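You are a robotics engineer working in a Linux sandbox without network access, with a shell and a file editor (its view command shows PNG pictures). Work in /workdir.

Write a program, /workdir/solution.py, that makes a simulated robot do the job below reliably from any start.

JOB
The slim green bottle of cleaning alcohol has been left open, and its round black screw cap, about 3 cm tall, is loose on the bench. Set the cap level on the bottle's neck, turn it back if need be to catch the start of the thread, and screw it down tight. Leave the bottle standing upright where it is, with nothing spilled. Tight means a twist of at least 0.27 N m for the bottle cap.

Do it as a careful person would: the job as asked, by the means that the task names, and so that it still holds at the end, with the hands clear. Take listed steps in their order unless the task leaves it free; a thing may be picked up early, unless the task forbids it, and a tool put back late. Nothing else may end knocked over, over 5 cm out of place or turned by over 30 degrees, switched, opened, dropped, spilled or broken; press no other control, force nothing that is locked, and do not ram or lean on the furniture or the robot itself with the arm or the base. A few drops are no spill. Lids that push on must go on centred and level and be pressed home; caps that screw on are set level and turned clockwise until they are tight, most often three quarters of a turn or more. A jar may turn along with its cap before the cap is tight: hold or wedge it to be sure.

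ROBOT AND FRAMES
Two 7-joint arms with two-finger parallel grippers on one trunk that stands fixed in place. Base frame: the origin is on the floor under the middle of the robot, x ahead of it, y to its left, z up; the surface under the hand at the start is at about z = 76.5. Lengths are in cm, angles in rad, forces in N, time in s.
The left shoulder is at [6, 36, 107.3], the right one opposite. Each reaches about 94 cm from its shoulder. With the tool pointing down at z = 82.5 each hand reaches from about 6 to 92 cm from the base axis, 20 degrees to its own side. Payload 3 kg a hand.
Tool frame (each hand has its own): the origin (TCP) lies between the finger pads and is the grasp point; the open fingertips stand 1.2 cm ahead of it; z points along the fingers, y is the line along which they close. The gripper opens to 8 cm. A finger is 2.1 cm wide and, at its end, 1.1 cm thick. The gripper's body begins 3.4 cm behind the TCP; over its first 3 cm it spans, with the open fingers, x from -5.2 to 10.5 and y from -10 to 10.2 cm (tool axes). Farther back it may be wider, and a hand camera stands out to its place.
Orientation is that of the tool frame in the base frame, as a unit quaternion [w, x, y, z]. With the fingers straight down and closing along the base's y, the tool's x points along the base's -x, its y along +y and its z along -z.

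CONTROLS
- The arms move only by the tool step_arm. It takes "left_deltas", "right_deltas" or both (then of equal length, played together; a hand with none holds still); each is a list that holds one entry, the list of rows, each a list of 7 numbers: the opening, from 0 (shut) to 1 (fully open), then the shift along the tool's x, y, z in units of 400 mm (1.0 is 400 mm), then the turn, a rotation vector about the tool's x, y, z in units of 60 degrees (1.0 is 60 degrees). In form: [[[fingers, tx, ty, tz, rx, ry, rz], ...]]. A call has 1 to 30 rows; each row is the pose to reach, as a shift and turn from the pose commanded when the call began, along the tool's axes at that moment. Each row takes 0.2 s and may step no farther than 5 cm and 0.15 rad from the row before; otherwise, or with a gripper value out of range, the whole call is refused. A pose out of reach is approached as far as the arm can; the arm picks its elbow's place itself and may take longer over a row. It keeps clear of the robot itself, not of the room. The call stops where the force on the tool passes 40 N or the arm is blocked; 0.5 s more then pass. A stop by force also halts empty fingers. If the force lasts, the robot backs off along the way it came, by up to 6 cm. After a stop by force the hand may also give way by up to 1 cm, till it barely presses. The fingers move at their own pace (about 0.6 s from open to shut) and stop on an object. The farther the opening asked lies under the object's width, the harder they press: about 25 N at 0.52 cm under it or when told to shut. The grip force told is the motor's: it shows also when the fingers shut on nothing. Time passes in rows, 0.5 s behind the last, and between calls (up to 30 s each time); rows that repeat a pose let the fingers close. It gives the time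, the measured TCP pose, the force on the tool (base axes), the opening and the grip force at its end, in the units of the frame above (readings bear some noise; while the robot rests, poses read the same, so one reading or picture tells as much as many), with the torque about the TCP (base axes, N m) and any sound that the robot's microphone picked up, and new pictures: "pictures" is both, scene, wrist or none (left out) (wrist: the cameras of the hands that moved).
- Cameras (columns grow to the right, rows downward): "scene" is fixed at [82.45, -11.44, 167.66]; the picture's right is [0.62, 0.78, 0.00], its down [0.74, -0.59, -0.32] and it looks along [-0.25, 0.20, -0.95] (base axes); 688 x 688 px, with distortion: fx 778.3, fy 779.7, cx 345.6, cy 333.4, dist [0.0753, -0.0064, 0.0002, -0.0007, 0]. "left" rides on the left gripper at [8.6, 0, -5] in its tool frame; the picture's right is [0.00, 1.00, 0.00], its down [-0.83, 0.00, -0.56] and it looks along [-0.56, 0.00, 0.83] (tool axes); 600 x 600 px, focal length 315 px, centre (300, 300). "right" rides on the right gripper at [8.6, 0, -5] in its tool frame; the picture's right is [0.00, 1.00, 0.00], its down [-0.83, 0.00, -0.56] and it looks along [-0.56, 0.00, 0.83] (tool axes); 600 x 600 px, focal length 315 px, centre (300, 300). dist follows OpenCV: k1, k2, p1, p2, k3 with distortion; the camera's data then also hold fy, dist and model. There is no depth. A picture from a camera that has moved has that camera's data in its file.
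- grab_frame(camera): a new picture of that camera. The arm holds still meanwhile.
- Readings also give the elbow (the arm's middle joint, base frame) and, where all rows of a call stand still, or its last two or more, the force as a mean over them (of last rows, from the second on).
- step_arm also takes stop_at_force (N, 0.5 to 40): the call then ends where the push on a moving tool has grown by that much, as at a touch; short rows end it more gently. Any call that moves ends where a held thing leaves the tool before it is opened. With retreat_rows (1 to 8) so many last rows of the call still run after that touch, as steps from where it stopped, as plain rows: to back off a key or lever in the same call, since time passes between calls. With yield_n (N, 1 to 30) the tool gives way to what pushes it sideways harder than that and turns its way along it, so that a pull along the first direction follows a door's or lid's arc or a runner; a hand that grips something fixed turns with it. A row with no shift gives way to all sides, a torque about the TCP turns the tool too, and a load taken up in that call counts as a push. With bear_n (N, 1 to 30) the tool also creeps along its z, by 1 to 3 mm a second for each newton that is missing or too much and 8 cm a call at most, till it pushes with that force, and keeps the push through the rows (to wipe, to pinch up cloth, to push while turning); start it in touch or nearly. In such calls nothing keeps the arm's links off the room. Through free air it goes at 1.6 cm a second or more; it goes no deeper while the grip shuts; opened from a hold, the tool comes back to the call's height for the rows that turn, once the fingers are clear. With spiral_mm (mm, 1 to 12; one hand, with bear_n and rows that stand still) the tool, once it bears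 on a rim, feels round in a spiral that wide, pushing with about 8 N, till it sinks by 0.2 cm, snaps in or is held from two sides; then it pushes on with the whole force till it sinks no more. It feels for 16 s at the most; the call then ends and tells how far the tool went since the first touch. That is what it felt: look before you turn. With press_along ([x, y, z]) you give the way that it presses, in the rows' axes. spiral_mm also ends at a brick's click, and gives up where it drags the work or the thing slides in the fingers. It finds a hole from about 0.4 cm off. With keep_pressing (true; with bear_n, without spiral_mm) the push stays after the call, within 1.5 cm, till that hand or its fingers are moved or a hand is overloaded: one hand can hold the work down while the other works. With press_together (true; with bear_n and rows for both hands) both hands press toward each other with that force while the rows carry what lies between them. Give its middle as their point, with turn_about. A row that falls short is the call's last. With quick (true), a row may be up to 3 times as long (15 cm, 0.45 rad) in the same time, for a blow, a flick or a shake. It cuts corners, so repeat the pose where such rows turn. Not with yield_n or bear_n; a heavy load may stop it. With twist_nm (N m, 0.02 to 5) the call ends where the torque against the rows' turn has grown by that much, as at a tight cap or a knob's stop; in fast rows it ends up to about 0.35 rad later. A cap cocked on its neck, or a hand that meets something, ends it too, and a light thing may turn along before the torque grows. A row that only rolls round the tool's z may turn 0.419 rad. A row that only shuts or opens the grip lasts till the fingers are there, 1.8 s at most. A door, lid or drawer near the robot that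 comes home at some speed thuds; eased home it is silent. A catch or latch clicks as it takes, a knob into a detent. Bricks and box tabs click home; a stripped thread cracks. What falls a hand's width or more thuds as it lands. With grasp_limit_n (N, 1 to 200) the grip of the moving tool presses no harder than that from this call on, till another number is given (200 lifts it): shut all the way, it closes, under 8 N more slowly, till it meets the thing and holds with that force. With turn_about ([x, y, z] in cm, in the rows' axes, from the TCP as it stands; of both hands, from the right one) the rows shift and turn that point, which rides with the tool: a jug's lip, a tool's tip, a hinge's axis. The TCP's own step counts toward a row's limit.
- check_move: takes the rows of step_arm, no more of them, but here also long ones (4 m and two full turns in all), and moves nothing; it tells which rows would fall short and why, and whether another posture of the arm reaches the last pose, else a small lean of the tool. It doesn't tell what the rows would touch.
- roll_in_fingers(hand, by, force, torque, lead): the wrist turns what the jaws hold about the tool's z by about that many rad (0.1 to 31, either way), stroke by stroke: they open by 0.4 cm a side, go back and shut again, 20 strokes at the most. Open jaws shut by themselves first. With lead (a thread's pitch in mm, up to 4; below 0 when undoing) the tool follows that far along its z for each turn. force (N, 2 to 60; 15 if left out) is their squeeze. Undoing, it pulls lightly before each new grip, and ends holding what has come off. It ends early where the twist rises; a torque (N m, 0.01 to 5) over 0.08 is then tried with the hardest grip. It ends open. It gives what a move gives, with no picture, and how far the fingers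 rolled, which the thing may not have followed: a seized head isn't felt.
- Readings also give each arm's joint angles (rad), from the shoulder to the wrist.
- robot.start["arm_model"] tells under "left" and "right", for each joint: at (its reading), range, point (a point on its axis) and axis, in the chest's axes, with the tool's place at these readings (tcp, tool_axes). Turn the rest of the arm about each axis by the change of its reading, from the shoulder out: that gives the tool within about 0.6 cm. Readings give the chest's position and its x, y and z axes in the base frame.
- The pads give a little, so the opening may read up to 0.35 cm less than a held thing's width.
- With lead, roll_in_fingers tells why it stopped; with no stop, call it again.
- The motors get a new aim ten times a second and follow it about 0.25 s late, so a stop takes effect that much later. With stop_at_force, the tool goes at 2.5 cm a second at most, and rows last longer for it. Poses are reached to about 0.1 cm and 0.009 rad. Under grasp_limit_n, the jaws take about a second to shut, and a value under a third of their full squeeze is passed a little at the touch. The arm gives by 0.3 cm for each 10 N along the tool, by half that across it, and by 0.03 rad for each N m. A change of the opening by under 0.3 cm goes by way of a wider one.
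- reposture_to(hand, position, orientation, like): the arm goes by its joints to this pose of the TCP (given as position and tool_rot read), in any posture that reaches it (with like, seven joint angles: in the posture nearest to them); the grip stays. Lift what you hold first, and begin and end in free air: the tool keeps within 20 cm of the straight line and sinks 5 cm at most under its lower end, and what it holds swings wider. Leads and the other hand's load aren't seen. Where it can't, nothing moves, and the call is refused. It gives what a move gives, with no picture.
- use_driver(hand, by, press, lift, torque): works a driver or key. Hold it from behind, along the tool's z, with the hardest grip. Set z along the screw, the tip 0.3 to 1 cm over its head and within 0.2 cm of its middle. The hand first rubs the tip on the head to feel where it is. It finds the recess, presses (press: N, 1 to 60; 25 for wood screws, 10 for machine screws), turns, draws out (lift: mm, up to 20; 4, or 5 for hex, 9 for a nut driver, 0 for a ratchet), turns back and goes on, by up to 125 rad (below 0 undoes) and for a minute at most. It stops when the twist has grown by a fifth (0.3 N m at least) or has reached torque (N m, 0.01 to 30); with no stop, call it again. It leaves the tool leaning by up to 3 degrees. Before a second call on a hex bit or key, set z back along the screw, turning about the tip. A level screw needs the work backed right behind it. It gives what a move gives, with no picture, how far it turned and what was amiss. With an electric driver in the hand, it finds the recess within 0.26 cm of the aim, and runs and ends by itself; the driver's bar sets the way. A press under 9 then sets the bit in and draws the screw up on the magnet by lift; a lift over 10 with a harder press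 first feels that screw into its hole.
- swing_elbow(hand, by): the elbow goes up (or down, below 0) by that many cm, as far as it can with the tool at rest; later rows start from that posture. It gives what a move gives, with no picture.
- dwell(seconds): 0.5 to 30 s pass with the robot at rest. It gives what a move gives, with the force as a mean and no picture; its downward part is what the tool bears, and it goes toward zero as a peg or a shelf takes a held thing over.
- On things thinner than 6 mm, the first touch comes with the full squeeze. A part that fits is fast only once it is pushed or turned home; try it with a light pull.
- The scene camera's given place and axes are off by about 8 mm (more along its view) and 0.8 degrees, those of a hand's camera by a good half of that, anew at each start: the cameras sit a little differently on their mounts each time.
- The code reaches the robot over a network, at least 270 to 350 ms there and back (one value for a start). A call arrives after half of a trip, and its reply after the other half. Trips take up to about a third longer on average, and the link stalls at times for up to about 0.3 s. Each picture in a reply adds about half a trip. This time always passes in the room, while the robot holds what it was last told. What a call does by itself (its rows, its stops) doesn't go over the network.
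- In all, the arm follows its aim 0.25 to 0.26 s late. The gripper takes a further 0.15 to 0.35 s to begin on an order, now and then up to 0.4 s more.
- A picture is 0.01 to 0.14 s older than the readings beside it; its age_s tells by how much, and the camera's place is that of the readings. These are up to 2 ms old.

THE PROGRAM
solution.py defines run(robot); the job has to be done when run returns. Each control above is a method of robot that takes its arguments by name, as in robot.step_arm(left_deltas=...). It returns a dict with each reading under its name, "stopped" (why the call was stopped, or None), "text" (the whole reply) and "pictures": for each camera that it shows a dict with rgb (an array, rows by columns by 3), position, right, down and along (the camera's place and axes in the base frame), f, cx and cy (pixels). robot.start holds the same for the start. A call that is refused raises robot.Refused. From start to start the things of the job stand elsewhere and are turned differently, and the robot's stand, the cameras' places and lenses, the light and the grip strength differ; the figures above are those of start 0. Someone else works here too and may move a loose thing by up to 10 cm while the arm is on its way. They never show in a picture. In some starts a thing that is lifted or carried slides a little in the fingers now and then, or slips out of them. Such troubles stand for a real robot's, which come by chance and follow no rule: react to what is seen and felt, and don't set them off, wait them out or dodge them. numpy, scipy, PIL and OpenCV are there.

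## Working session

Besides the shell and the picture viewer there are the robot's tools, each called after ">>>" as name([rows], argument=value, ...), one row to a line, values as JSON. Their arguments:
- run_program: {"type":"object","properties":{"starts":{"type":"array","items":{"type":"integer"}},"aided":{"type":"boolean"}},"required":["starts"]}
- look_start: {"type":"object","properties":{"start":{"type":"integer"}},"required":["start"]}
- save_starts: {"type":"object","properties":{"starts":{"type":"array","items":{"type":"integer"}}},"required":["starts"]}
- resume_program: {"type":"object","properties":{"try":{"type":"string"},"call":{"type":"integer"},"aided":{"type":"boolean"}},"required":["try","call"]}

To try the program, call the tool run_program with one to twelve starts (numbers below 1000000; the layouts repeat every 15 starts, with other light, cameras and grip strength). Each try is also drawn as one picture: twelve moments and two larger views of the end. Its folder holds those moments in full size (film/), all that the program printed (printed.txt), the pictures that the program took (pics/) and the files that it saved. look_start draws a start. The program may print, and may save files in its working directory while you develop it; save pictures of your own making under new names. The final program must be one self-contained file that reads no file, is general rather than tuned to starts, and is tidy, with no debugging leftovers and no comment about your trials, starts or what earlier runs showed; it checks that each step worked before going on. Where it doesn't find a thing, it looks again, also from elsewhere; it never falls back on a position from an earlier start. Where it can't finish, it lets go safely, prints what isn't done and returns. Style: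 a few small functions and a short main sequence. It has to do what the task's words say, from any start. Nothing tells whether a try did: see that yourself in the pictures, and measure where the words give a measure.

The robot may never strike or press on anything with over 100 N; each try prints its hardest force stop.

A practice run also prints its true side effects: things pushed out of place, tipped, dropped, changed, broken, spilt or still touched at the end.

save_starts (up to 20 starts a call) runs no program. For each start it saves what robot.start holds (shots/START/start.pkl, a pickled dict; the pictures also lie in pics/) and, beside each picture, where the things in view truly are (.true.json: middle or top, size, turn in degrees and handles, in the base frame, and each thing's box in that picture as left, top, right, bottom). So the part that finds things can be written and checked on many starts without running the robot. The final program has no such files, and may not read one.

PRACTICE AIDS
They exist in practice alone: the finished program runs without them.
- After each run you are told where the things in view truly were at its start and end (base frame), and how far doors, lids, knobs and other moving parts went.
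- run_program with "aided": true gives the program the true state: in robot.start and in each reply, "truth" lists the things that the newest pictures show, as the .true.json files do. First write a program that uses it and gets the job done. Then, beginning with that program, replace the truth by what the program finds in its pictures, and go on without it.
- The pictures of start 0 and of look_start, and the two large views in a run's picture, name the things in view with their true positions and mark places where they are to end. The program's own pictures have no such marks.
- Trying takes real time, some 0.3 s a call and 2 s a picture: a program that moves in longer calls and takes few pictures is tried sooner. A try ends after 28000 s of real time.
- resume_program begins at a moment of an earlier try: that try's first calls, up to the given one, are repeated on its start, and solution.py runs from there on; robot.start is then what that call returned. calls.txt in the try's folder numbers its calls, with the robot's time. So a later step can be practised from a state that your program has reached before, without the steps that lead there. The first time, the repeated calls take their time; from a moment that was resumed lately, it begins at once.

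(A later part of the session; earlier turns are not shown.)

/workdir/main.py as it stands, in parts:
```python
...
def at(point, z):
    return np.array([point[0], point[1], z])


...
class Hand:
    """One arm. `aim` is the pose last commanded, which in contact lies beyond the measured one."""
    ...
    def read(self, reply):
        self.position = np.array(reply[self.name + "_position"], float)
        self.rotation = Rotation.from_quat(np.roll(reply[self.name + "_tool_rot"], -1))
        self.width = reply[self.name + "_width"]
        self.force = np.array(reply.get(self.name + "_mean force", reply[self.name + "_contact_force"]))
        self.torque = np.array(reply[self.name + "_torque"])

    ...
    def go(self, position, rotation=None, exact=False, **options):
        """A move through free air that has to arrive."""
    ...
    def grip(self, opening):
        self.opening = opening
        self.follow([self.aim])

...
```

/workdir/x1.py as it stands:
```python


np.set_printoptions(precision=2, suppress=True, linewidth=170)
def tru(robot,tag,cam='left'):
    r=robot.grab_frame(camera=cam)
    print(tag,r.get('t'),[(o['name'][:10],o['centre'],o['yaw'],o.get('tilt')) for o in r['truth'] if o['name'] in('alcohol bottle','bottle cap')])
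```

>>> resume_program(try="023_start3", call=124, aided=true)

```text
start 3: the program ran to its end; ended at 367 s after 84 calls; force stops 0; side effects: iron cord is still touched; picture: runs/026_start3/film.png
truly, at the start (base frame, cm): alcohol bottle middle [76.8, -1.8, 84.0], turned -109.0 degrees; short stand iron plug middle [53.7, -23.0, 80.1], turned 90.0 degrees; iron strip switch middle [53.6, -17.5, 78.1], turned to -12.0 degrees (shut -12.0, open 12.0); spring stand iron plug middle [53.7, -29.0, 80.1], turned 90.0 degrees; worn green sponge middle [66.8, -11.2, 78.0]; spring stand iron cord middle [67.1, -19.8, 78.0]; spare led board middle [72.0, -15.1, 79.3], turned -93.0 degrees; short stand iron cord middle [68.1, -21.3, 77.1]; teal sponge middle [69.7, -3.6, 78.3]; flux brush middle [69.1, -23.9, 77.0], turned -85.0 degrees; spare led bulb middle [75.9, -15.3, 78.4], turned -93.0 degrees; spare bulb diffuser middle [74.5, -23.0, 78.3], turned -90.0 degrees; empty bulb housing middle [60.0, 7.8, 76.9], turned 71.0 degrees; broken plug shell middle [78.5, -9.3, 77.0], turned -40.0 degrees; tweezers middle [52.9, 32.2, 75.5], turned 76.0 degrees; tweezer leaf middle [53.1, 30.9, 75.4], turned to -0.0 degrees (shut 0.0, open 4.0)
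truly, at the end (base frame, cm): alcohol bottle middle [76.8, -1.5, 84.0], turned -111.0 degrees; bottle cap middle [76.8, -1.5, 91.4], turned -12.0 degrees; teal sponge middle [69.7, -3.6, 78.3]; broken charger shell middle [83.0, 0.2, 77.1], turned -70.0 degrees; broken plug shell middle [78.5, -9.3, 77.0], turned -40.0 degrees; spring stand iron heat wheel middle [89.8, 2.6, 87.8], turned to 162.0 degrees (shut 0.0, open 270.0); short stand iron heat wheel middle [82.4, 10.8, 83.3], turned to 162.0 degrees (shut 0.0, open 270.0); short stand soldering iron middle [87.7, 10.3, 81.5], turned 175.0 degrees; scrap circuit board middle [88.4, -6.8, 77.2], turned -145.0 degrees; spare led bulb middle [75.9, -15.3, 78.4], turned -93.0 degrees; spare led board middle [72.0, -15.1, 79.3], turned -93.0 degrees; spring stand soldering iron middle [94.3, 3.9, 84.7], turned -165.0 degrees; worn green sponge middle [66.8, -11.2, 78.0]; memory chip middle [77.1, 10.4, 75.1], turned -80.0 degrees; spare iron tip middle [88.2, 10.9, 76.5], turned -95.0 degrees; spare iron tip middle [89.3, 10.9, 76.5], turned -93.0 degrees
truly, parts that move: iron strip switch turns from -12 (shut) to 12 (open) degrees: -12 at the start, -12 to -12 on the way, -12 at the end; tweezer leaf turns from 0 (shut) to 4 (open) degrees: -0 at the start, -0 to -0 on the way, -0 at the end; spring stand iron heat wheel turns from 0 (shut) to 270 (open) degrees: 162 at the start, 162 to 162 on the way, 162 at the end; short stand iron heat wheel turns from 0 (shut) to 270 (open) degrees: 162 at the start, 162 to 162 on the way, 162 at the end
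0 4.02 [-0. -0.] -109.0 0 | 1 4.04 [-0.   0.1] -108.0 0 | 2 4.04 [-0. -0.] -108.0 0 | 3 4.04 [-0.2  0.9] -111.0 0 | 4 4.04 [0.  0.2] -110.0 0 | 5 4.01 [ 0.  -0.1] -110.0 0 | 6 4.04 [-0.2  0.9] -110.0 0 | 7 4.02 [0. 0.] -110.0 0 | 8 4.02 [ 0.1 -0.8] -109.0 0 | 9 4.03 [ 0.1 -0.8] -109.0 0 | 10 4.02 [-0.   0.9] -108.0 0 | 11 4.03 [ 0.1 -0.9] -110.0 1 | 12 4.03 [0.1 0.1] -110.0 0 | 13 4.03 [-0. -0.] -111.0 0 |
```

```bash
cd /workdir && cat > x2.py <<'EOF'
def pos(robot):
    r=robot.grab_frame(camera='left')
    o=[o for o in r['truth'] if o['name']=='alcohol bottle'][0]; return np.array(o['centre']),o['yaw'],o['tilt']
def rows(robot,left,ws,**k):
    left.read(robot.step_arm(left_deltas=[[[w/8,0,0,0,0,0,0] for w in ws]],**k)); left.opening=ws[-1]
def run(robot):
    left=Hand(robot,'left'); left.opening=0
    for style in 'ABCD':
      print('\n',style,end=' ')
      for k in range(9):
        rows(robot,left,[0]*6,grasp_limit_n=12 if style=='C' else 200); w=left.width
        p=left.position.copy()
        if style=='A': rows(robot,left,[0]*8,grasp_limit_n=3); w=left.width; left.grip(5.8)
        if style=='B': rows(robot,left,list(np.arange(3.4,5.9,.1)))
        if style=='C': left.grip(5.8)
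        if style=='D': left.grip(4.6); left.grip(5.8)
        c,y,t=pos(robot); print(w,(c-p)[1].round(1),end=' | ')
        left.go(at(c,86.6))
EOF
cat main.py x1.py x2.py > solution.py
```

```text
(no output)
```

>>> resume_program(try="023_start3", call=124, aided=true)

```text
start 3: the program ran to its end; ended at 517 s after 162 calls; force stops 0; side effects: iron cord is still touched; picture: runs/027_start3/film.png
truly, at the start (base frame, cm): alcohol bottle middle [76.8, -1.8, 84.0], turned -109.0 degrees; short stand iron plug middle [53.7, -23.0, 80.1], turned 90.0 degrees; iron strip switch middle [53.6, -17.5, 78.1], turned to -12.0 degrees (shut -12.0, open 12.0); spring stand iron plug middle [53.7, -29.0, 80.1], turned 90.0 degrees; worn green sponge middle [66.8, -11.2, 78.0]; spring stand iron cord middle [67.1, -19.8, 78.0]; spare led board middle [72.0, -15.1, 79.3], turned -93.0 degrees; short stand iron cord middle [68.1, -21.3, 77.1]; teal sponge middle [69.7, -3.6, 78.3]; flux brush middle [69.1, -23.9, 77.0], turned -85.0 degrees; spare led bulb middle [75.9, -15.3, 78.4], turned -93.0 degrees; spare bulb diffuser middle [74.5, -23.0, 78.3], turned -90.0 degrees; empty bulb housing middle [60.0, 7.8, 76.9], turned 71.0 degrees; broken plug shell middle [78.5, -9.3, 77.0], turned -40.0 degrees; tweezers middle [52.9, 32.2, 75.5], turned 76.0 degrees; tweezer leaf middle [53.1, 30.9, 75.4], turned to -0.0 degrees (shut 0.0, open 4.0)
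truly, at the end (base frame, cm): alcohol bottle middle [76.9, -1.4, 84.0], turned -100.0 degrees; bottle cap middle [76.9, -1.4, 91.4], turned -2.0 degrees; teal sponge middle [69.7, -3.6, 78.3]; broken charger shell middle [83.0, 0.2, 77.1], turned -70.0 degrees; broken plug shell middle [78.5, -9.3, 77.0], turned -40.0 degrees; spring stand iron heat wheel middle [89.8, 2.5, 87.8], turned to 162.0 degrees (shut 0.0, open 270.0); short stand iron heat wheel middle [82.4, 10.8, 83.3], turned to 162.0 degrees (shut 0.0, open 270.0); short stand soldering iron middle [87.7, 10.3, 81.5], turned 175.0 degrees; scrap circuit board middle [88.4, -6.8, 77.2], turned -145.0 degrees; spare led bulb middle [75.9, -15.3, 78.4], turned -93.0 degrees; spring stand soldering iron middle [94.2, 3.9, 84.7], turned -165.0 degrees; spare led board middle [72.0, -15.1, 79.3], turned -93.0 degrees; memory chip middle [77.1, 10.4, 75.1], turned -80.0 degrees; worn green sponge middle [66.8, -11.2, 78.0]; spare iron tip middle [88.2, 10.9, 76.5], turned -95.0 degrees; spare iron tip middle [89.3, 10.9, 76.5], turned -93.0 degrees
truly, parts that move: iron strip switch turns from -12 (shut) to 12 (open) degrees: -12 at the start, -12 to -12 on the way, -12 at the end; tweezer leaf turns from 0 (shut) to 4 (open) degrees: -0 at the start, -0 to -0 on the way, -0 at the end; spring stand iron heat wheel turns from 0 (shut) to 270 (open) degrees: 162 at the start, 162 to 162 on the way, 162 at the end; short stand iron heat wheel turns from 0 (shut) to 270 (open) degrees: 162 at the start, 162 to 162 on the way, 162 at the end

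 A 4.09 -0.0 | 4.1 -0.0 | 4.07 -0.4 | 4.07 0.0 | 4.06 0.8 | 4.06 -0.0 | 4.05 0.1 | 4.07 0.1 | 4.08 -0.0 | 
 B 3.98 -0.0 | 4.03 0.0 | 4.01 0.1 | 4.0 -0.0 | 4.0 -0.0 | 3.99 0.0 | 4.01 0.0 | 4.02 -0.1 | 3.97 0.0 | 
 C 4.02 0.0 | 4.02 0.0 | 4.01 0.0 | 4.05 0.0 | 4.03 0.0 | 4.04 0.0 | 4.05 -0.0 | 4.02 0.1 | 4.02 -0.0 | 
 D 4.0 0.1 | 4.0 -0.0 | 4.0 -0.1 | 4.0 0.0 | 3.99 -0.0 | 3.96 -0.0 | 4.01 0.0 | 3.98 0.1 | 4.01 -0.1 |
```

```bash
cd /workdir && python - <<'EOF'
s=open('x2.py').read()
a=s.index('def run(')
s=s[:a]+'''def run(robot):
    left=Hand(robot,'left'); left.opening=0; R={}
    for k in range(14):
      for style in 'PBD':
        rows(robot,left,[0]*6); w=left.width
        p=left.position.copy()
        if style=='B': rows(robot,left,list(np.arange(3.4,5.9,.1)))
        if style=='P': left.grip(5.8)
        if style=='D': left.grip(4.6); left.grip(5.8)
        c,y,t=pos(robot); R.setdefault(style,[]).append('%.1f'%(c-p)[1])
        left.go(at(c,86.6))
    for k in R: print(k,*R[k])
'''
open('x2.py','w').write(s)
EOF
cat main.py x1.py x2.py > solution.py
```

```text
(no output)
```

>>> resume_program(try="023_start3", call=124, aided=true)

```text
start 3: the program ran to its end; ended at 557 s after 182 calls; force stops 0; side effects: iron cord is still touched; picture: runs/028_start3/film.png
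truly, at the start (base frame, cm): alcohol bottle middle [76.8, -1.8, 84.0], turned -109.0 degrees; short stand iron plug middle [53.7, -23.0, 80.1], turned 90.0 degrees; iron strip switch middle [53.6, -17.5, 78.1], turned to -12.0 degrees (shut -12.0, open 12.0); spring stand iron plug middle [53.7, -29.0, 80.1], turned 90.0 degrees; worn green sponge middle [66.8, -11.2, 78.0]; spring stand iron cord middle [67.1, -19.8, 78.0]; spare led board middle [72.0, -15.1, 79.3], turned -93.0 degrees; short stand iron cord middle [68.1, -21.3, 77.1]; teal sponge middle [69.7, -3.6, 78.3]; flux brush middle [69.1, -23.9, 77.0], turned -85.0 degrees; spare led bulb middle [75.9, -15.3, 78.4], turned -93.0 degrees; spare bulb diffuser middle [74.5, -23.0, 78.3], turned -90.0 degrees; empty bulb housing middle [60.0, 7.8, 76.9], turned 71.0 degrees; broken plug shell middle [78.5, -9.3, 77.0], turned -40.0 degrees; tweezers middle [52.9, 32.2, 75.5], turned 76.0 degrees; tweezer leaf middle [53.1, 30.9, 75.4], turned to -0.0 degrees (shut 0.0, open 4.0)
truly, at the end (base frame, cm): alcohol bottle middle [76.9, -1.5, 84.0], turned -102.0 degrees; bottle cap middle [76.9, -1.5, 91.4], turned -4.0 degrees; teal sponge middle [69.7, -3.6, 78.3]; broken charger shell middle [83.0, 0.2, 77.1], turned -70.0 degrees; broken plug shell middle [78.5, -9.3, 77.0], turned -40.0 degrees; spring stand iron heat wheel middle [89.8, 2.5, 87.8], turned to 162.0 degrees (shut 0.0, open 270.0); short stand iron heat wheel middle [82.4, 10.8, 83.3], turned to 162.0 degrees (shut 0.0, open 270.0); short stand soldering iron middle [87.7, 10.3, 81.5], turned 175.0 degrees; spare led bulb middle [75.9, -15.3, 78.4], turned -93.0 degrees; scrap circuit board middle [88.4, -6.8, 77.2], turned -145.0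 degrees; spare led board middle [72.0, -15.1, 79.3], turned -93.0 degrees; spring stand soldering iron middle [94.2, 3.9, 84.7], turned -164.0 degrees; worn green sponge middle [66.8, -11.2, 78.0]; memory chip middle [77.1, 10.4, 75.1], turned -80.0 degrees; spare iron tip middle [88.2, 10.9, 76.5], turned -95.0 degrees; spare iron tip middle [89.3, 10.9, 76.5], turned -93.0 degrees
truly, parts that move: iron strip switch turns from -12 (shut) to 12 (open) degrees: -12 at the start, -12 to -12 on the way, -12 at the end; tweezer leaf turns from 0 (shut) to 4 (open) degrees: -0 at the start, -0 to -0 on the way, -0 at the end; spring stand iron heat wheel turns from 0 (shut) to 270 (open) degrees: 162 at the start, 162 to 162 on the way, 162 at the end; short stand iron heat wheel turns from 0 (shut) to 270 (open) degrees: 162 at the start, 162 to 162 on the way, 162 at the end
P -0.0 -0.0 0.0 0.0 -0.1 -0.1 -0.0 0.1 -0.0 0.1 0.0 -0.0 0.1 -0.0
B 0.2 -0.2 0.4 -0.1 0.0 -0.0 0.0 -0.0 -0.0 0.0 0.0 -0.0 -0.0 0.0
D -0.1 -0.0 0.0 0.1 0.0 -0.0 -0.1 0.1 -0.1 -0.1 -0.1 -0.0 -0.0 -0.0
```

```bash
cd /workdir; cat main.py; echo ------; cat tail.py
```

```text
"""Sets the loose screw cap on the green bottle and screws it tight.

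The left hand brings the cap while the right one watches from the side. Then the left hand
holds the bottle and the right one turns the cap. Lengths are in cm, angles in degrees.
"""
from itertools import product

import cv2
import numpy as np
from scipy.ndimage import map_coordinates, maximum_filter
from scipy.optimize import least_squares, minimize
from scipy.spatial.transform import Rotation

UP = np.array([0.0, 0.0, 1.0])
BENCH_Z = 76.5
CAP_R, CAP_H = 1.25, 3.0
BODY_R, NECK_R, BOTTLE_H = 2.0, 0.84, 15.0
CARRY_PITCH = -35       # a leaning left hand reaches both the cap and the bottle
DOWN_REACH = 80.0       # how far from its shoulder a hand can point straight down
STROKE = 50             # the turn that the right hand has room for beside the left one
LEAD = 0.4              # how far the cap sinks in a full turn
TWIST = 0.37            # N m; tight is 0.27
ATTEMPTS = 6


class Trouble(Exception):
    """A step did not work."""


def check(condition, otherwise):
    if not condition:
        raise Trouble(otherwise)


def unit(vectors):
    return vectors / np.linalg.norm(vectors, axis=-1, keepdims=True)


def heading(yaw):
    return np.array([np.cos(np.radians(yaw)), np.sin(np.radians(yaw)), 0.0])


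def at(point, z):
    return np.array([point[0], point[1], z])


def attitude(yaw, pitch=0.0, roll=0.0):
    """Fingers down with the camera on the side away from `yaw`; `pitch` swings them toward `yaw`."""
    return Rotation.from_euler("ZXY", [yaw, roll, 180 - pitch], degrees=True)


# ---------------------------------------------------------------- seeing

class View:
    """A picture and its camera. `mount`, a shift and a turn, is shared by all views of a camera."""

    def __init__(self, picture, mount):
        self.mount = mount
        self.place = np.array(picture["position"], float)
        self.axes = np.array([picture["right"], picture["down"], picture["along"]], float).T
        self.lens = np.array([[picture["f"], 0, picture["cx"] - 0.5],
                              [0, picture.get("fy", picture["f"]), picture["cy"] - 0.5], [0, 0, 1]])
        rgb = np.ascontiguousarray(picture["rgb"], np.uint8)
        if picture.get("dist") is not None:
            rgb = cv2.undistort(rgb, self.lens, np.array(picture["dist"], float))
        light = np.log(cv2.GaussianBlur(rgb.astype(np.float32), (0, 0), 0.7) + 12)
        self.maps = {"dark": -light.mean(2), "green": light @ np.float32([-0.75, 1, -0.25])}

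    def pose(self):
        return self.place + self.axes @ self.mount[:3], self.axes @ cv2.Rodrigues(self.mount[3:])[0]

    def project(self, points):
        place, axes = self.pose()
        seen = (points - place) @ axes @ self.lens.T
        return seen[..., :2] / np.maximum(seen[..., 2:], 1e-3)

    def rays(self, pixels):
        return unit(np.c_[pixels, np.ones(len(pixels))] @ np.linalg.inv(self.lens).T @ self.pose()[1].T)

    def bench_to_pixels(self):
        place, axes = self.pose()
        return self.lens @ axes.T @ np.c_[np.eye(3)[:, :2], BENCH_Z * UP - place]

    def sample(self, colour, pixels):
        return map_coordinates(self.maps[colour], [pixels[..., 1], pixels[..., 0]], order=1, cval=np.nan)


def texture(dark):
    return np.clip(128 + 110 * (dark - cv2.GaussianBlur(dark, (0, 0), 8)), 0, 255).astype(np.uint8)


def track(first, other, corners):
    """Where the corners of the first view lie in another, and which of them were found."""
    warp = other.bench_to_pixels() @ np.linalg.inv(first.bench_to_pixels())
    a = texture(first.maps["dark"])
    b = texture(cv2.warpPerspective(other.maps["dark"], warp, a.shape[::-1], borderMode=cv2.BORDER_REPLICATE,
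                                    flags=cv2.INTER_CUBIC | cv2.WARP_INVERSE_MAP))
    there, found, error = cv2.calcOpticalFlowPyrLK(a, b, corners, None, winSize=(15, 15))
    back = cv2.calcOpticalFlowPyrLK(b, a, there, None, winSize=(15, 15))[0]
    pixels = cv2.perspectiveTransform(there, warp)[:, 0]
    good = ((found > 0) & (error < 25) & (np.linalg.norm(back - corners, axis=2) < 0.5))[:, 0]
    clear_of_fingers = (pixels > 10).all(1) & (pixels < np.array(a.shape[::-1]) * [0.98, 0.64]).all(1)
    return pixels, good & clear_of_fingers


def calibrate(first, others):
    """Finds how a hand's camera sits on its mount, from bench points seen in several views."""
    above_fingers = texture(first.maps["dark"])[:int(0.64 * len(first.maps["dark"]))]
    corners = cv2.goodFeaturesToTrack(above_fingers, 600, 0.02, 7)
    check(corners is not None, "the camera shows nothing")
    pixels, good = map(np.array, zip(*(track(first, view, corners) for view in others)))
    good &= good.sum(0) >= 2
    spread = np.array([1, 1, 1, 0.02, 0.02, 0.02])

    def misses(mount):
        first.mount[:] = mount
        origin, rays = first.pose()[0], first.rays(corners[:, 0])
        sights = np.array([view.rays(found) for view, found in zip(others, pixels)])
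        a = np.cross(sights, rays) * good[..., None]
        b = np.cross(sights, [[view.pose()[0] - origin] for view in others])
        points = origin + rays * ((a * b).sum((0, 2)) / ((a * a).sum((0, 2)) + 1e-9))[:, None]
        miss = np.array([view.project(points) for view in others]) - pixels
        return np.r_[miss[good].ravel(), mount / spread]

    for tolerance in (3.0, 0.5):
        fit = least_squares(misses, first.mount.copy(), loss="cauchy", f_scale=tolerance, x_scale=spread)
        first.mount[:] = fit.x
    if good.sum() < 60 or np.median(np.abs(fit.fun)) > 1:
        first.mount[:] = 0
        raise Trouble("the views of one camera do not agree")


def candidates(views, colour, heights, angles, inner, outer, limit):
    """Places on the bench, best first, with more colour at radius `inner` than at `outer` in all views."""
    grid = np.stack(np.meshgrid(np.arange(38, 98, 0.5), np.arange(-50, 50, 0.5), heights, indexing="ij"), -1)
    votes = np.zeros(grid.shape[:3])
    for view in views:
        sight = grid - view.pose()[0]
        side = unit(np.cross(sight, UP))
        rise = unit(np.cross(side, sight))
        for angle in np.radians(angles):
            way = np.cos(angle) * side + np.sin(angle) * rise
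            inside, outside = (view.sample(colour, view.project(grid + r * way)) for r in (inner, outer))
            votes += np.clip(np.nan_to_num(inside - outside), -limit, limit)
    votes = votes.mean(2)
    peaks = votes == maximum_filter(votes, 7)
    return grid.mean(2)[peaks][np.argsort(-votes[peaks])]


def ring(axis, radius, count=48):
    angles = np.linspace(0, 2 * np.pi, count, endpoint=False)
    return radius * np.c_[np.cos(angles), np.sin(angles)] @ np.linalg.svd(axis[None])[2][1:]


def edges(view, colour, end, axis, radius, length, reach, whole=True):
    """How sharply the colour ends, all round the outline of a cylinder that runs from `end` along `axis`.

    `reach` is the edge's half width in pixels. Unless the cylinder is `whole`, its far end is left out.
    """
    rim = end + ring(axis, radius)
    hull = cv2.convexHull(view.project(np.r_[rim, rim + length * axis]).astype(np.float32))[:, 0]
    hull = np.r_[hull, hull[:1]]
    way = np.r_[0, np.cumsum(np.linalg.norm(np.diff(hull, axis=0), axis=1))]
    points = np.transpose([np.interp(np.linspace(0, way[-1], 64, endpoint=False), way, c) for c in hull.T])
    outward = unit((np.roll(points, -1, 0) - np.roll(points, 1, 0))[:, ::-1] * [1, -1] + 1e-9)
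    inside, outside = view.sample(colour, np.array([points - reach * outward, points + reach * outward]))
    steps = np.arcsinh(np.nan_to_num(inside - outside) / {"dark": 0.2, "green": 0.05}[colour])
    return steps if whole else steps[outward @ unit(view.project(end + axis) - view.project(end)) < 0.4]


def climb(score, starts, steps):
    """Maximises score(x, reach) from the best of the starts, first on broad edges and then on sharp ones."""
    x = np.array(max(starts, key=lambda start: score(np.array(start), 3.0)), float)
    for reach, size in ((3.0, 1.0), (1.3, 0.2)):
        options = dict(initial_simplex=np.r_[[x], x + size * np.diag(steps)], xatol=0.005, fatol=1, maxfev=300)
        fit = minimize(lambda x: -score(x, reach), x, method="Nelder-Mead", options=options)
        x = fit.x
    return x, -fit.fun


def fit_bottle(views, guess, capped=False, ways=np.eye(3)):
    """The middle of the bottle's mouth, sought along `ways` (the last one is up), and how well it fits."""
    def score(x, reach):
        mouth = guess + x @ ways
        top = ("dark", mouth - 1.4 * UP, UP, CAP_R, CAP_H) if capped else ("green", mouth, -UP, NECK_R, 1.8)
        return np.mean([edges(view, "green", mouth - 4.5 * UP, -UP, BODY_R, 5, reach) + edges(view, *top, reach)
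                        for view in views])
    x, quality = climb(score, np.outer(np.arange(-1, 1.1, 0.25), np.dot(ways, UP)), [0.4] * len(ways))
    return guess + x @ ways, quality


def fit_bottle_from_above(view, mouth):
    """The bottle's mouth once more, from the green disc that its shoulder makes."""
    def score(x, reach):
        return edges(view, "green", at(x, mouth[2] - 4.3), -UP, x[2], 0.5, reach).mean()
    x, quality = climb(score, [(*mouth[:2], BODY_R)], [0.3, 0.3, 0.1])
    check(quality > 1.0 and abs(x[2] - BODY_R) < 0.25, "the bottle is no longer where it was")
    return at(x, mouth[2])


def cap_edges(views, middle, axis, reach):
    return np.array([edges(view, "dark", middle - CAP_H / 2 * axis, axis, CAP_R, CAP_H, reach) for view in views])


def shows_cap(views, middle, axis):
    """Unlike other dark things, the cap has an edge nearly all round its outline."""
    return np.percentile(cap_edges(views, middle, axis, 1.3), 15, axis=1).mean() > 0.7


def fit_cap(views, guess, lying):
    """The middle and the axis of a standing or lying cap near the guess."""
    def place(x):
        return x[:3], heading(x[3]) if lying else UP
    starts = [np.r_[guess + z * UP, yaw] for z in np.arange(-1, 1.1, 0.5) for yaw in range(0, 180, 30)]
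    return place(climb(lambda x, reach: cap_edges(views, *place(x), reach).mean(), starts, [0.4, 0.4, 0.4, 15])[0])


def fit_held_cap(view, hand, ahead):
    """The middle of the held cap's open end, and the pitch by which the cap is out of level."""
    def place(x):
        return hand.position + x[0] * ahead - x[1] * UP, unit(UP + x[2] * ahead)

    def score(x, reach):
        return edges(view, "dark", *place(x), CAP_R, 1.2, reach, whole=False).mean()
    starts = [(a, b, 0) for a in np.arange(-1.2, 1.3, 0.2) for b in np.arange(1.2, 3.5, 0.2)]
    x, quality = climb(score, starts, [0.2, 0.2, 0.1])
    check(quality > 1.0, "the held cap is not to be seen")
    return place(x)[0], -np.degrees(np.arctan(x[2]))


def is_open(view, middle, axis):
    """Whether the end of the cap that `axis` points to shows a hole inside its rim."""
    end = middle + CAP_H / 2 * axis
    hole, rim = (view.sample("dark", view.project(end + ring(axis, radius))) for radius in (0.75, 1.08))
    return np.median(hole - rim) > 0.15


# ---------------------------------------------------------------- moving

class Hand:
    """One arm. `aim` is the pose last commanded, which in contact lies beyond the measured one."""

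    def __init__(self, robot, name):
        self.robot, self.name = robot, name
        self.side = 1 if name == "left" else -1
        self.shoulder = np.array([6.0, 36.0 * self.side, 107.3])
        self.mount = np.zeros(6)
        self.read(robot.start)
        self.aim, self.opening = (self.position, self.rotation), self.width

    def read(self, reply):
        self.position = np.array(reply[self.name + "_position"], float)
        self.rotation = Rotation.from_quat(np.roll(reply[self.name + "_tool_rot"], -1))
        self.width = reply[self.name + "_width"]
        self.force = np.array(reply.get(self.name + "_mean force", reply[self.name + "_contact_force"]))
        self.torque = np.array(reply[self.name + "_torque"])

    def look(self):
        return View(self.robot.grab_frame(camera=self.name)["pictures"][self.name], self.mount)

    def bearing(self, point):
        return np.degrees(np.arctan2(point[1] - self.shoulder[1], point[0] - self.shoulder[0]))

    def angles(self, rotation):
        """Yaw, pitch and roll, with the yaw inside the wrist's range."""
        yaw, roll, tip = rotation.as_euler("ZXY", degrees=True)
        lowest = -180 - 60 * self.side
        return np.array([(yaw - lowest) % 360 + lowest, 180 - tip % 360, roll])

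    def follow(self, poses, **limits):
        """Plays one row for each pose; tells why the arm stopped short, if it did."""
        start, back = self.aim[0], self.aim[1].inv()
        rows = [np.r_[min(self.opening / 8, 1), back.apply(position - start) / 40,
                      (back * rotation).as_rotvec(degrees=True) / 60].tolist() for position, rotation in poses]
        reply = self.robot.step_arm(**{self.name + "_deltas": [rows]}, **limits)
        self.read(reply)
        self.aim = (self.position, self.rotation) if reply["stopped"] else poses[-1]
        return reply["stopped"]

    def shift(self, *places):
        """Small shifts without turning; the last place is held so that the force reads as a mean."""
        stopped = self.follow([(place, self.aim[1]) for place in places + places[-1:] * 2])
        check(not stopped, f"the {self.name} hand {stopped}")

    def travel(self, position, rotation=None, pace=3.0, **limits):
        rotation = self.aim[1] if rotation is None else rotation
        start, end = np.r_[self.aim[0], self.angles(self.aim[1])], np.r_[position, self.angles(rotation)]
        count = int(max(np.linalg.norm((end - start)[:3]) / pace, np.linalg.norm((end - start)[3:]) / 7)) + 1
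        poses = [(row[:3], attitude(*row[3:])) for row in np.linspace(start, end, count + 1)[1:]]
        for first in range(0, count, 22):
            stopped = self.follow(poses[first:first + 22], **limits)
            if stopped:
                return stopped

    def go(self, position, rotation=None, exact=False, **options):
        """A move through free air that has to arrive."""
        stopped = self.travel(position, rotation, **options)
        turn_left = (self.aim[1].inv() * self.rotation).magnitude()
        self.aim = self.position, self.rotation
        check(not stopped, f"the {self.name} hand {stopped}")
        check(np.linalg.norm(self.position - position) < 1 and turn_left < 0.08, f"the {self.name} hand fell short")
        if exact:
            self.shift(position)

    def grip(self, opening):
        self.opening = opening
        self.follow([self.aim])

    def holds(self, radius):
        return self.opening == 0 and abs(self.width - 2 * radius + 0.1) < 0.3

    def park(self):
        """Straight up, and then back to its own side."""
        self.travel(at(self.aim[0], max(self.aim[0][2], 100)))
        self.aim = self.position, self.rotation
        self.go(self.shoulder + [50, 0, -2], attitude(-90 if self.side > 0 else 0))


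# ---------------------------------------------------------------- the steps of the job

def survey(hand, spot, angles):
    """Views from over a spot, at changing heights; the yaws count from the arm's own direction."""
    views, yaw = [], hand.bearing(spot)
    for count, (turn, pitch) in enumerate(angles):
        hand.go(at(spot - 4 * heading(yaw), 99 if count % 2 else 108), attitude(yaw + turn, pitch))
        views.append(hand.look())
    if not hand.mount.any():
        calibrate(views[-1], views[:-1])
    return views


def find_bottle(right):
    """Roughly where the bottle's mouth is."""
    for spot in ([72, -10, 0], [66, 4, 0], [66, -28, 0]):
        views = survey(right, spot, [(-50, 0), (0, 18), (60, 0), (15, -15), (0, -15)])
        guess = candidates(views, "green", BENCH_Z + np.array([5, 7, 9, 11]), [0, 180], 1.5, 2.6, 0.15)[0]
        mouth, quality = fit_bottle(views, at(guess, BENCH_Z + BOTTLE_H))
        if quality > 0.7:
            return at(mouth, BENCH_Z + BOTTLE_H)
    raise Trouble("the bottle is not to be seen")


def watch_bottle(right, mouth):
    """Brings the right hand's camera down beside the neck; gives the mouth and whether the cap is on it."""
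    yaw = right.bearing(mouth) + 31
    right.go(at(mouth - 12 * heading(yaw), 101), attitude(yaw + 5, 10))
    right.go(at(mouth - 15 * heading(yaw), 99), attitude(yaw, 45))
    right.go(mouth - 15 * heading(yaw) - 2.5 * UP, stop_at_force=5)
    views, ways = [right.look()], np.array([heading(yaw + 90), UP])
    fits = [(*fit_bottle(views, mouth, capped, ways), capped) for capped in (False, True)]
    mouth, quality, capped = max(fits, key=lambda fit: fit[1])
    check(quality > 1.0, "the bottle is no longer where it was")
    return mouth, capped


def find_cap(left):
    """The middle of the loose cap and its axis."""
    for spot in ([66, 18, 0], [68, -2, 0], [64, 36, 0]):
        views = survey(left, spot, [(0, 0), (-60, 0), (-120, 0), (-170, -35), (-170, -35)])
        guesses = candidates(views, "dark", [BENCH_Z, BENCH_Z + 1], range(0, 360, 30), 0.9, 2.4, 0.5)
        for guess, lying in product(guesses[:8], (False, True)):
            middle, axis = fit_cap(views, guess, lying)
            if shows_cap(views, middle, axis):
                return middle, axis
    raise Trouble("the cap is not to be seen")


def look_at_cap(left, middle, axis):
    """Hovers over the cap, ready to grasp the end that `axis` points to; tells whether that end is open."""
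    bearing = left.bearing(middle)
    if axis[2]:
        rotation = attitude(bearing - 170, CARRY_PITCH)
    else:
        yaw = left.angles(attitude(np.degrees(np.arctan2(-axis[1], -axis[0]))))[0]
        rotation = attitude(np.clip(yaw, bearing - 203, bearing + 113))
    left.opening = 4.8
    left.go(at(left.aim[0], 99))
    left.go(at(middle, 99), rotation)
    left.go(middle + 6 * UP)
    view = left.look()
    check(np.median(cap_edges([view], middle, axis, 5)) > 0.7, "the cap is no longer where it was")
    return is_open(view, middle, axis)


def grasp_cap(left, place):
    left.go(place, exact=True, pace=1, stop_at_force=5)
    left.grip(0)
    check(left.holds(CAP_R), "the fingers missed the cap")


def lay_cap_down(left, middle):
    """Tips an upside-down cap onto its side."""
    yaw = left.angles(left.aim[1])[0]
    left.go(left.aim[0], attitude(yaw, 15))
    grasp_cap(left, middle + 0.3 * UP)
    left.go(middle + 1.8 * UP)
    left.go(middle + 1.8 * UP, attitude(yaw, -50), stop_at_force=5)
    left.grip(4.8)
    left.go(at(middle, 99))


def fetch_cap(left):
    """Grasps the cap near its closed end; gives the hand's pitch at which the cap is level."""
    middle, axis = find_cap(left)
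    if axis[2] and look_at_cap(left, middle, axis):
        lay_cap_down(left, middle)
        return fetch_cap(left)
    if not axis[2] and look_at_cap(left, middle, axis):
        axis = -axis
        check(not look_at_cap(left, middle, axis), "both ends of the cap look open")
    grasp_cap(left, middle + 0.9 * axis + (0 if axis[2] else 0.3) * UP)
    return CARRY_PITCH if axis[2] else -90


def put_back(left, position, rotation):
    """Returns a cap that is still held to where it was taken from."""
    left.grip(0)
    if left.holds(CAP_R):
        left.travel(at(left.aim[0], 99))
        left.travel(at(position, 99), rotation)
        left.travel(position, stop_at_force=3)
    left.grip(4.8)


def line_up(left, right, mouth):
    """Levels the held cap over the bottle; gives the hand's place at which the cap meets the mouth.

    Cap and neck are measured in one and the same picture, so that the camera's errors cancel.
    """
    ahead = unit(np.cross(left.rotation.apply([0, 1, 0]), UP))
    slant = 0
    for _ in range(4):
        left.go(mouth + 4 * UP, left.aim[1] * Rotation.from_euler("y", slant, degrees=True), exact=True)
        view = right.look()
        end, slant = fit_held_cap(view, left, ahead)
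        if abs(slant) < 3:
            neck, quality = fit_bottle([view], mouth, ways=np.array([ahead, UP]))
            check(quality > 0.9, "the bottle is no longer where it was")
            return left.position + neck - end
    raise Trouble("the cap does not get level")


def feel_onto_neck(left, over_rim, taps):
    """Touches down on a widening spiral round `over_rim`; tells whether the cap slid onto the neck."""
    left.go(over_rim + 0.4 * UP)
    for count in range(taps):
        spot = over_rim + 0.04 * np.sqrt(count) * heading(137.5 * count)
        left.shift(spot + 0.3 * UP, spot + 0.3 * UP, spot - 0.2 * UP)
        while left.force[2] < 2 and spot[2] - left.aim[0][2] < 2:
            left.shift(left.aim[0] - 0.25 * UP)
        check(left.holds(CAP_R), "the cap slipped from the fingers")
        if left.force[2] >= 2 and spot[2] - left.position[2] > 0.9:
            return True
        left.go(spot + 0.3 * UP)
    return False


def set_cap(left, right, mouth):
    """Fetches the cap and slides it onto the neck; gives the mouth's place as seen from close by."""
    pitch = fetch_cap(left)
    source = left.aim
    try:
        left.go(at(left.aim[0], mouth[2] + 5.5))
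        watch_bottle(right, mouth)
        yaw = left.bearing(mouth) + 8
        left.go(mouth + 5.5 * UP - 4.5 * heading(yaw), attitude(yaw - 180, CARRY_PITCH))
        check(left.holds(CAP_R), "the cap slipped from the fingers")
        mouth = fit_bottle_from_above(left.look(), mouth)
        left.go(mouth + 5.5 * UP, attitude(yaw - 180, pitch))
        check(any(feel_onto_neck(left, line_up(left, right, mouth), taps) for taps in (7, 14, 28)),
              "the cap does not slide onto the neck")
    except (Trouble, left.robot.Refused):
        put_back(left, *source)
        raise
    left.grip(5)
    left.go(left.position + 7 * UP)
    return mouth


def hold_bottle(left, mouth, yaw, side_view):
    """Takes the bottle below its shoulder with a level hand; gives the mouth's place once it is held."""
    back = -heading(yaw)
    left.opening = 5.8
    left.go(at(mouth + 11 * back, 100), attitude(yaw - 180, -50))
    left.go(mouth + 11 * back + 4 * UP, attitude(yaw - 180, -90))
    left.go(mouth + 7 * back - 4.9 * UP)
    view = left.look()
    seen, quality = fit_bottle([view, side_view], mouth, capped=True)
    check(quality > 1.5 and np.linalg.norm(seen - mouth) < 0.6, "the capped bottle is not where it was")
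    left.go(seen - 4.9 * UP, exact=True, pace=1)
    left.grip(0)
    check(left.holds(BODY_R + 0.05), "the fingers missed the bottle")
    return at(left.position, seen[2])


def turn_step(right, degrees, sink):
    """Turns clockwise about the tool's axis while sinking along it; gives the twist that resists."""
    position, rotation = right.aim
    axis = rotation.apply(UP)
    poses = [(position + part * sink * axis, rotation * Rotation.from_euler("z", part * degrees, degrees=True))
             for part in (1 / 3, 2 / 3, 1, 1)]
    stopped = right.follow(poses)
    check(not stopped, f"the right hand {stopped}")
    return -right.torque @ axis


def turn_cap(right, degrees, limit):
    """Turns the cap stroke by stroke, by `degrees` at most; gives the twist if that has reached `limit`."""
    turned, twists = 0, [0] * 6
    position, rotation = right.aim
    while turned < abs(degrees):
        right.grip(0)
        check(right.holds(CAP_R), "the fingers missed the cap")
        stroke, twist = 0, None
        while stroke < STROKE - 2 and not twist:
            step = 3 if twists[-1] > 0.1 else 10
            twists.append(turn_step(right, np.copysign(step, degrees), step * LEAD / 360 + (0 if stroke else 0.05)))
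            stroke += step
            # A twist that stays just under the limit means that the bottle turns in the other hand.
            if np.mean(twists[-2:]) > limit or np.mean(twists[-6:]) > 0.82 * limit:
                twist = np.mean(twists[-2:])
        turned += stroke
        right.grip(3.8)
        right.travel(position, rotation)
        if twist:
            return twist


def screw_down(right):
    """Screws the cap tight. A cap that resists too soon is turned back to the start of the thread first."""
    if turn_cap(right, 140, 0.15):
        turn_step(right, STROKE, 0)
        turn_cap(right, -400, np.inf)
        turn_step(right, -STROKE, 0)
    twist = turn_cap(right, 700, TWIST)
    check(twist, "the cap does not get tight")
    return twist


def tighten(left, right, mouth):
    """Holds the bottle with the left hand and turns the cap with the right one; gives the twist reached."""
    yaw = (left.bearing(mouth) + right.bearing(mouth)) / 2 + 8
    side_view = right.look()
    right.park()
    mouth = hold_bottle(left, mouth, yaw, side_view)
    # A bottle beyond the right hand's reach is tipped toward it by a few degrees, about the edge of its foot.
    outward = heading(right.bearing(mouth))
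    beyond = (mouth - right.shoulder) @ outward - DOWN_REACH
    tip = Rotation.from_rotvec(np.cross(outward, UP) * np.clip(beyond / 36, 0, 0.2))
    foot = mouth - BOTTLE_H * UP - BODY_R * outward
    upright = left.aim
    left.travel(foot + tip.apply(upright[0] - foot), tip * upright[1], pace=0.3)
    try:
        mouth, axis = foot + tip.apply(mouth - foot), tip.apply(UP)
        right.opening = 4.4
        right.go(mouth + 12 * UP - 6 * outward, tip * attitude(yaw + 22))
        right.go(mouth + 5 * axis)
        right.go(mouth + 1.0 * axis, exact=True, pace=1, stop_at_force=5)
        return screw_down(right)
    finally:
        right.grip(4.4)
        right.travel(right.aim[0] + 8 * UP - 3 * outward)
        right.park()
        left.travel(*upright, pace=0.3)
        left.grip(5.8)
        left.travel(left.aim[0] - 8 * heading(yaw), pace=1.5)


def do_job(left, right):
    left.park()
    mouth, capped = watch_bottle(right, find_bottle(right))
    if not capped:
        right.park()
        mouth = set_cap(left, right, mouth)
    twist = tighten(left, right, mouth)
    quality = fit_bottle([left.look()], mouth, capped=True)[1]
    left.park()
    check(quality > 1.5, "the bottle does not stand upright with its cap on")
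    print(f"The cap is on and tight, with a twist of {twist:.2f} N m.")


def run(robot):
    left, right = Hand(robot, "left"), Hand(robot, "right")
    for _ in range(ATTEMPTS):
        try:
            return do_job(left, right)
        except (Trouble, robot.Refused) as trouble:
            print(f"Trouble: {trouble}.")
            right.park()
    print("Not done: the cap is not screwed on tight.")
------


# ======== development tracing
import functools, time
np.set_printoptions(precision=2, suppress=True, linewidth=170)
_P=[]
def _fmt(v):
    if isinstance(v,(tuple,list)): return ' '.join(_fmt(x) for x in v)
    if isinstance(v,(float,np.floating)): return '%.2f'%v
    return str(v)
def _wrap(name,show=lambda a,r:_fmt(r),tag=None):
    f=globals()[name]
    @functools.wraps(f)
    def g(*a,**k):
        r=f(*a,**k); s=show(a,r)
        if s is not None: _LOG.append('## '+name+' '+s); _P.append((tag or name)+' '+s)
        return r
    globals()[name]=g
_climb=climb; _Q=[0]
def climb(*a):
    r=_climb(*a); _Q[0]=r; return r
_wrap('fit_bottle',tag='B')
_wrap('fit_bottle_from_above',lambda a,r:_fmt(_Q[0]),tag='top')
_wrap('fit_held_cap',lambda a,r:_fmt(_Q[0]),tag='held')
_wrap('shows_cap',lambda a,r:_fmt([a[1],a[2][:2] if not a[2][2] else '',np.percentile(cap_edges(a[0],a[1],a[2],1.3),15,axis=1).mean()]),tag='cap')
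def _io(a,r):
    v,m,ax=a; h,q=(v.sample("dark", v.project(m+1.5*ax + ring(ax, r))) for r in (0.75, 1.08)); return '%.2f med %.2f'%(np.median(h-q),np.median(cap_edges([v],m,ax,5)))
_wrap('is_open',_io,tag='open')
_wrap('calibrate',lambda a,r:_fmt([a[0].mount[:3],np.degrees(a[0].mount[3:])]),tag='cal')
_TW=[]
_wrap('turn_step',lambda a,r:_TW.append((a[1],round(100*r))))
def _tc(a,r):
    s='%d deg, max free %d, last '%(sum(t[0] for t in _TW),max([t[1] for t in _TW[:-10]]+[0]))+' '.join(str(t[1]) for t in _TW[-10:]); _TW.clear(); return s
_wrap('turn_cap',_tc,tag='turn')
_LOG=[]
_read=Hand.read
def _r(self,reply):
    _read(self,reply)
    h=self.name; o='left' if h=='right' else 'right'
    _LOG.append(f"{reply['t']} {h[0]} {self.position} {self.angles(self.rotation).round(0)} w{self.width} g{reply[h+'_gripper_force']} F{self.force} T{self.torque} J{np.round(reply[h+'_joint angles'],1)} oF{reply[o+'_contact_force']} {reply.get('stopped') or ''} "+' '.join(l for l in reply.get('text','').split('\n') if 'out of reach' in l or 'heard' in l))
    _F[0]=max(_F[0],np.linalg.norm(self.force))
_F=[0]
Hand.read=_r
_feel=feel_onto_neck
def feel_onto_neck(left,o,taps):
    n=len(_LOG)
    try: return _feel(left,o,taps)
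    finally: _P.append(f'taps: calls {len(_LOG)-n} offset {left.position-o}')
_run=run
def run(robot):
    try: _run(robot)
    finally:
        open('log.txt','w').write('\n'.join(_LOG))
        print(' | '.join(_P))
        L=[l for l in _LOG if l[0]!='#']
        print('maxF %.0f'%_F[0],'grip',max(float(l.split(' g')[1].split()[0]) for l in L),[l[:8]+l.split('] ')[-1][:90] for l in L if 'heard' in l or 'stopped' in l or 'reach' in l])
```

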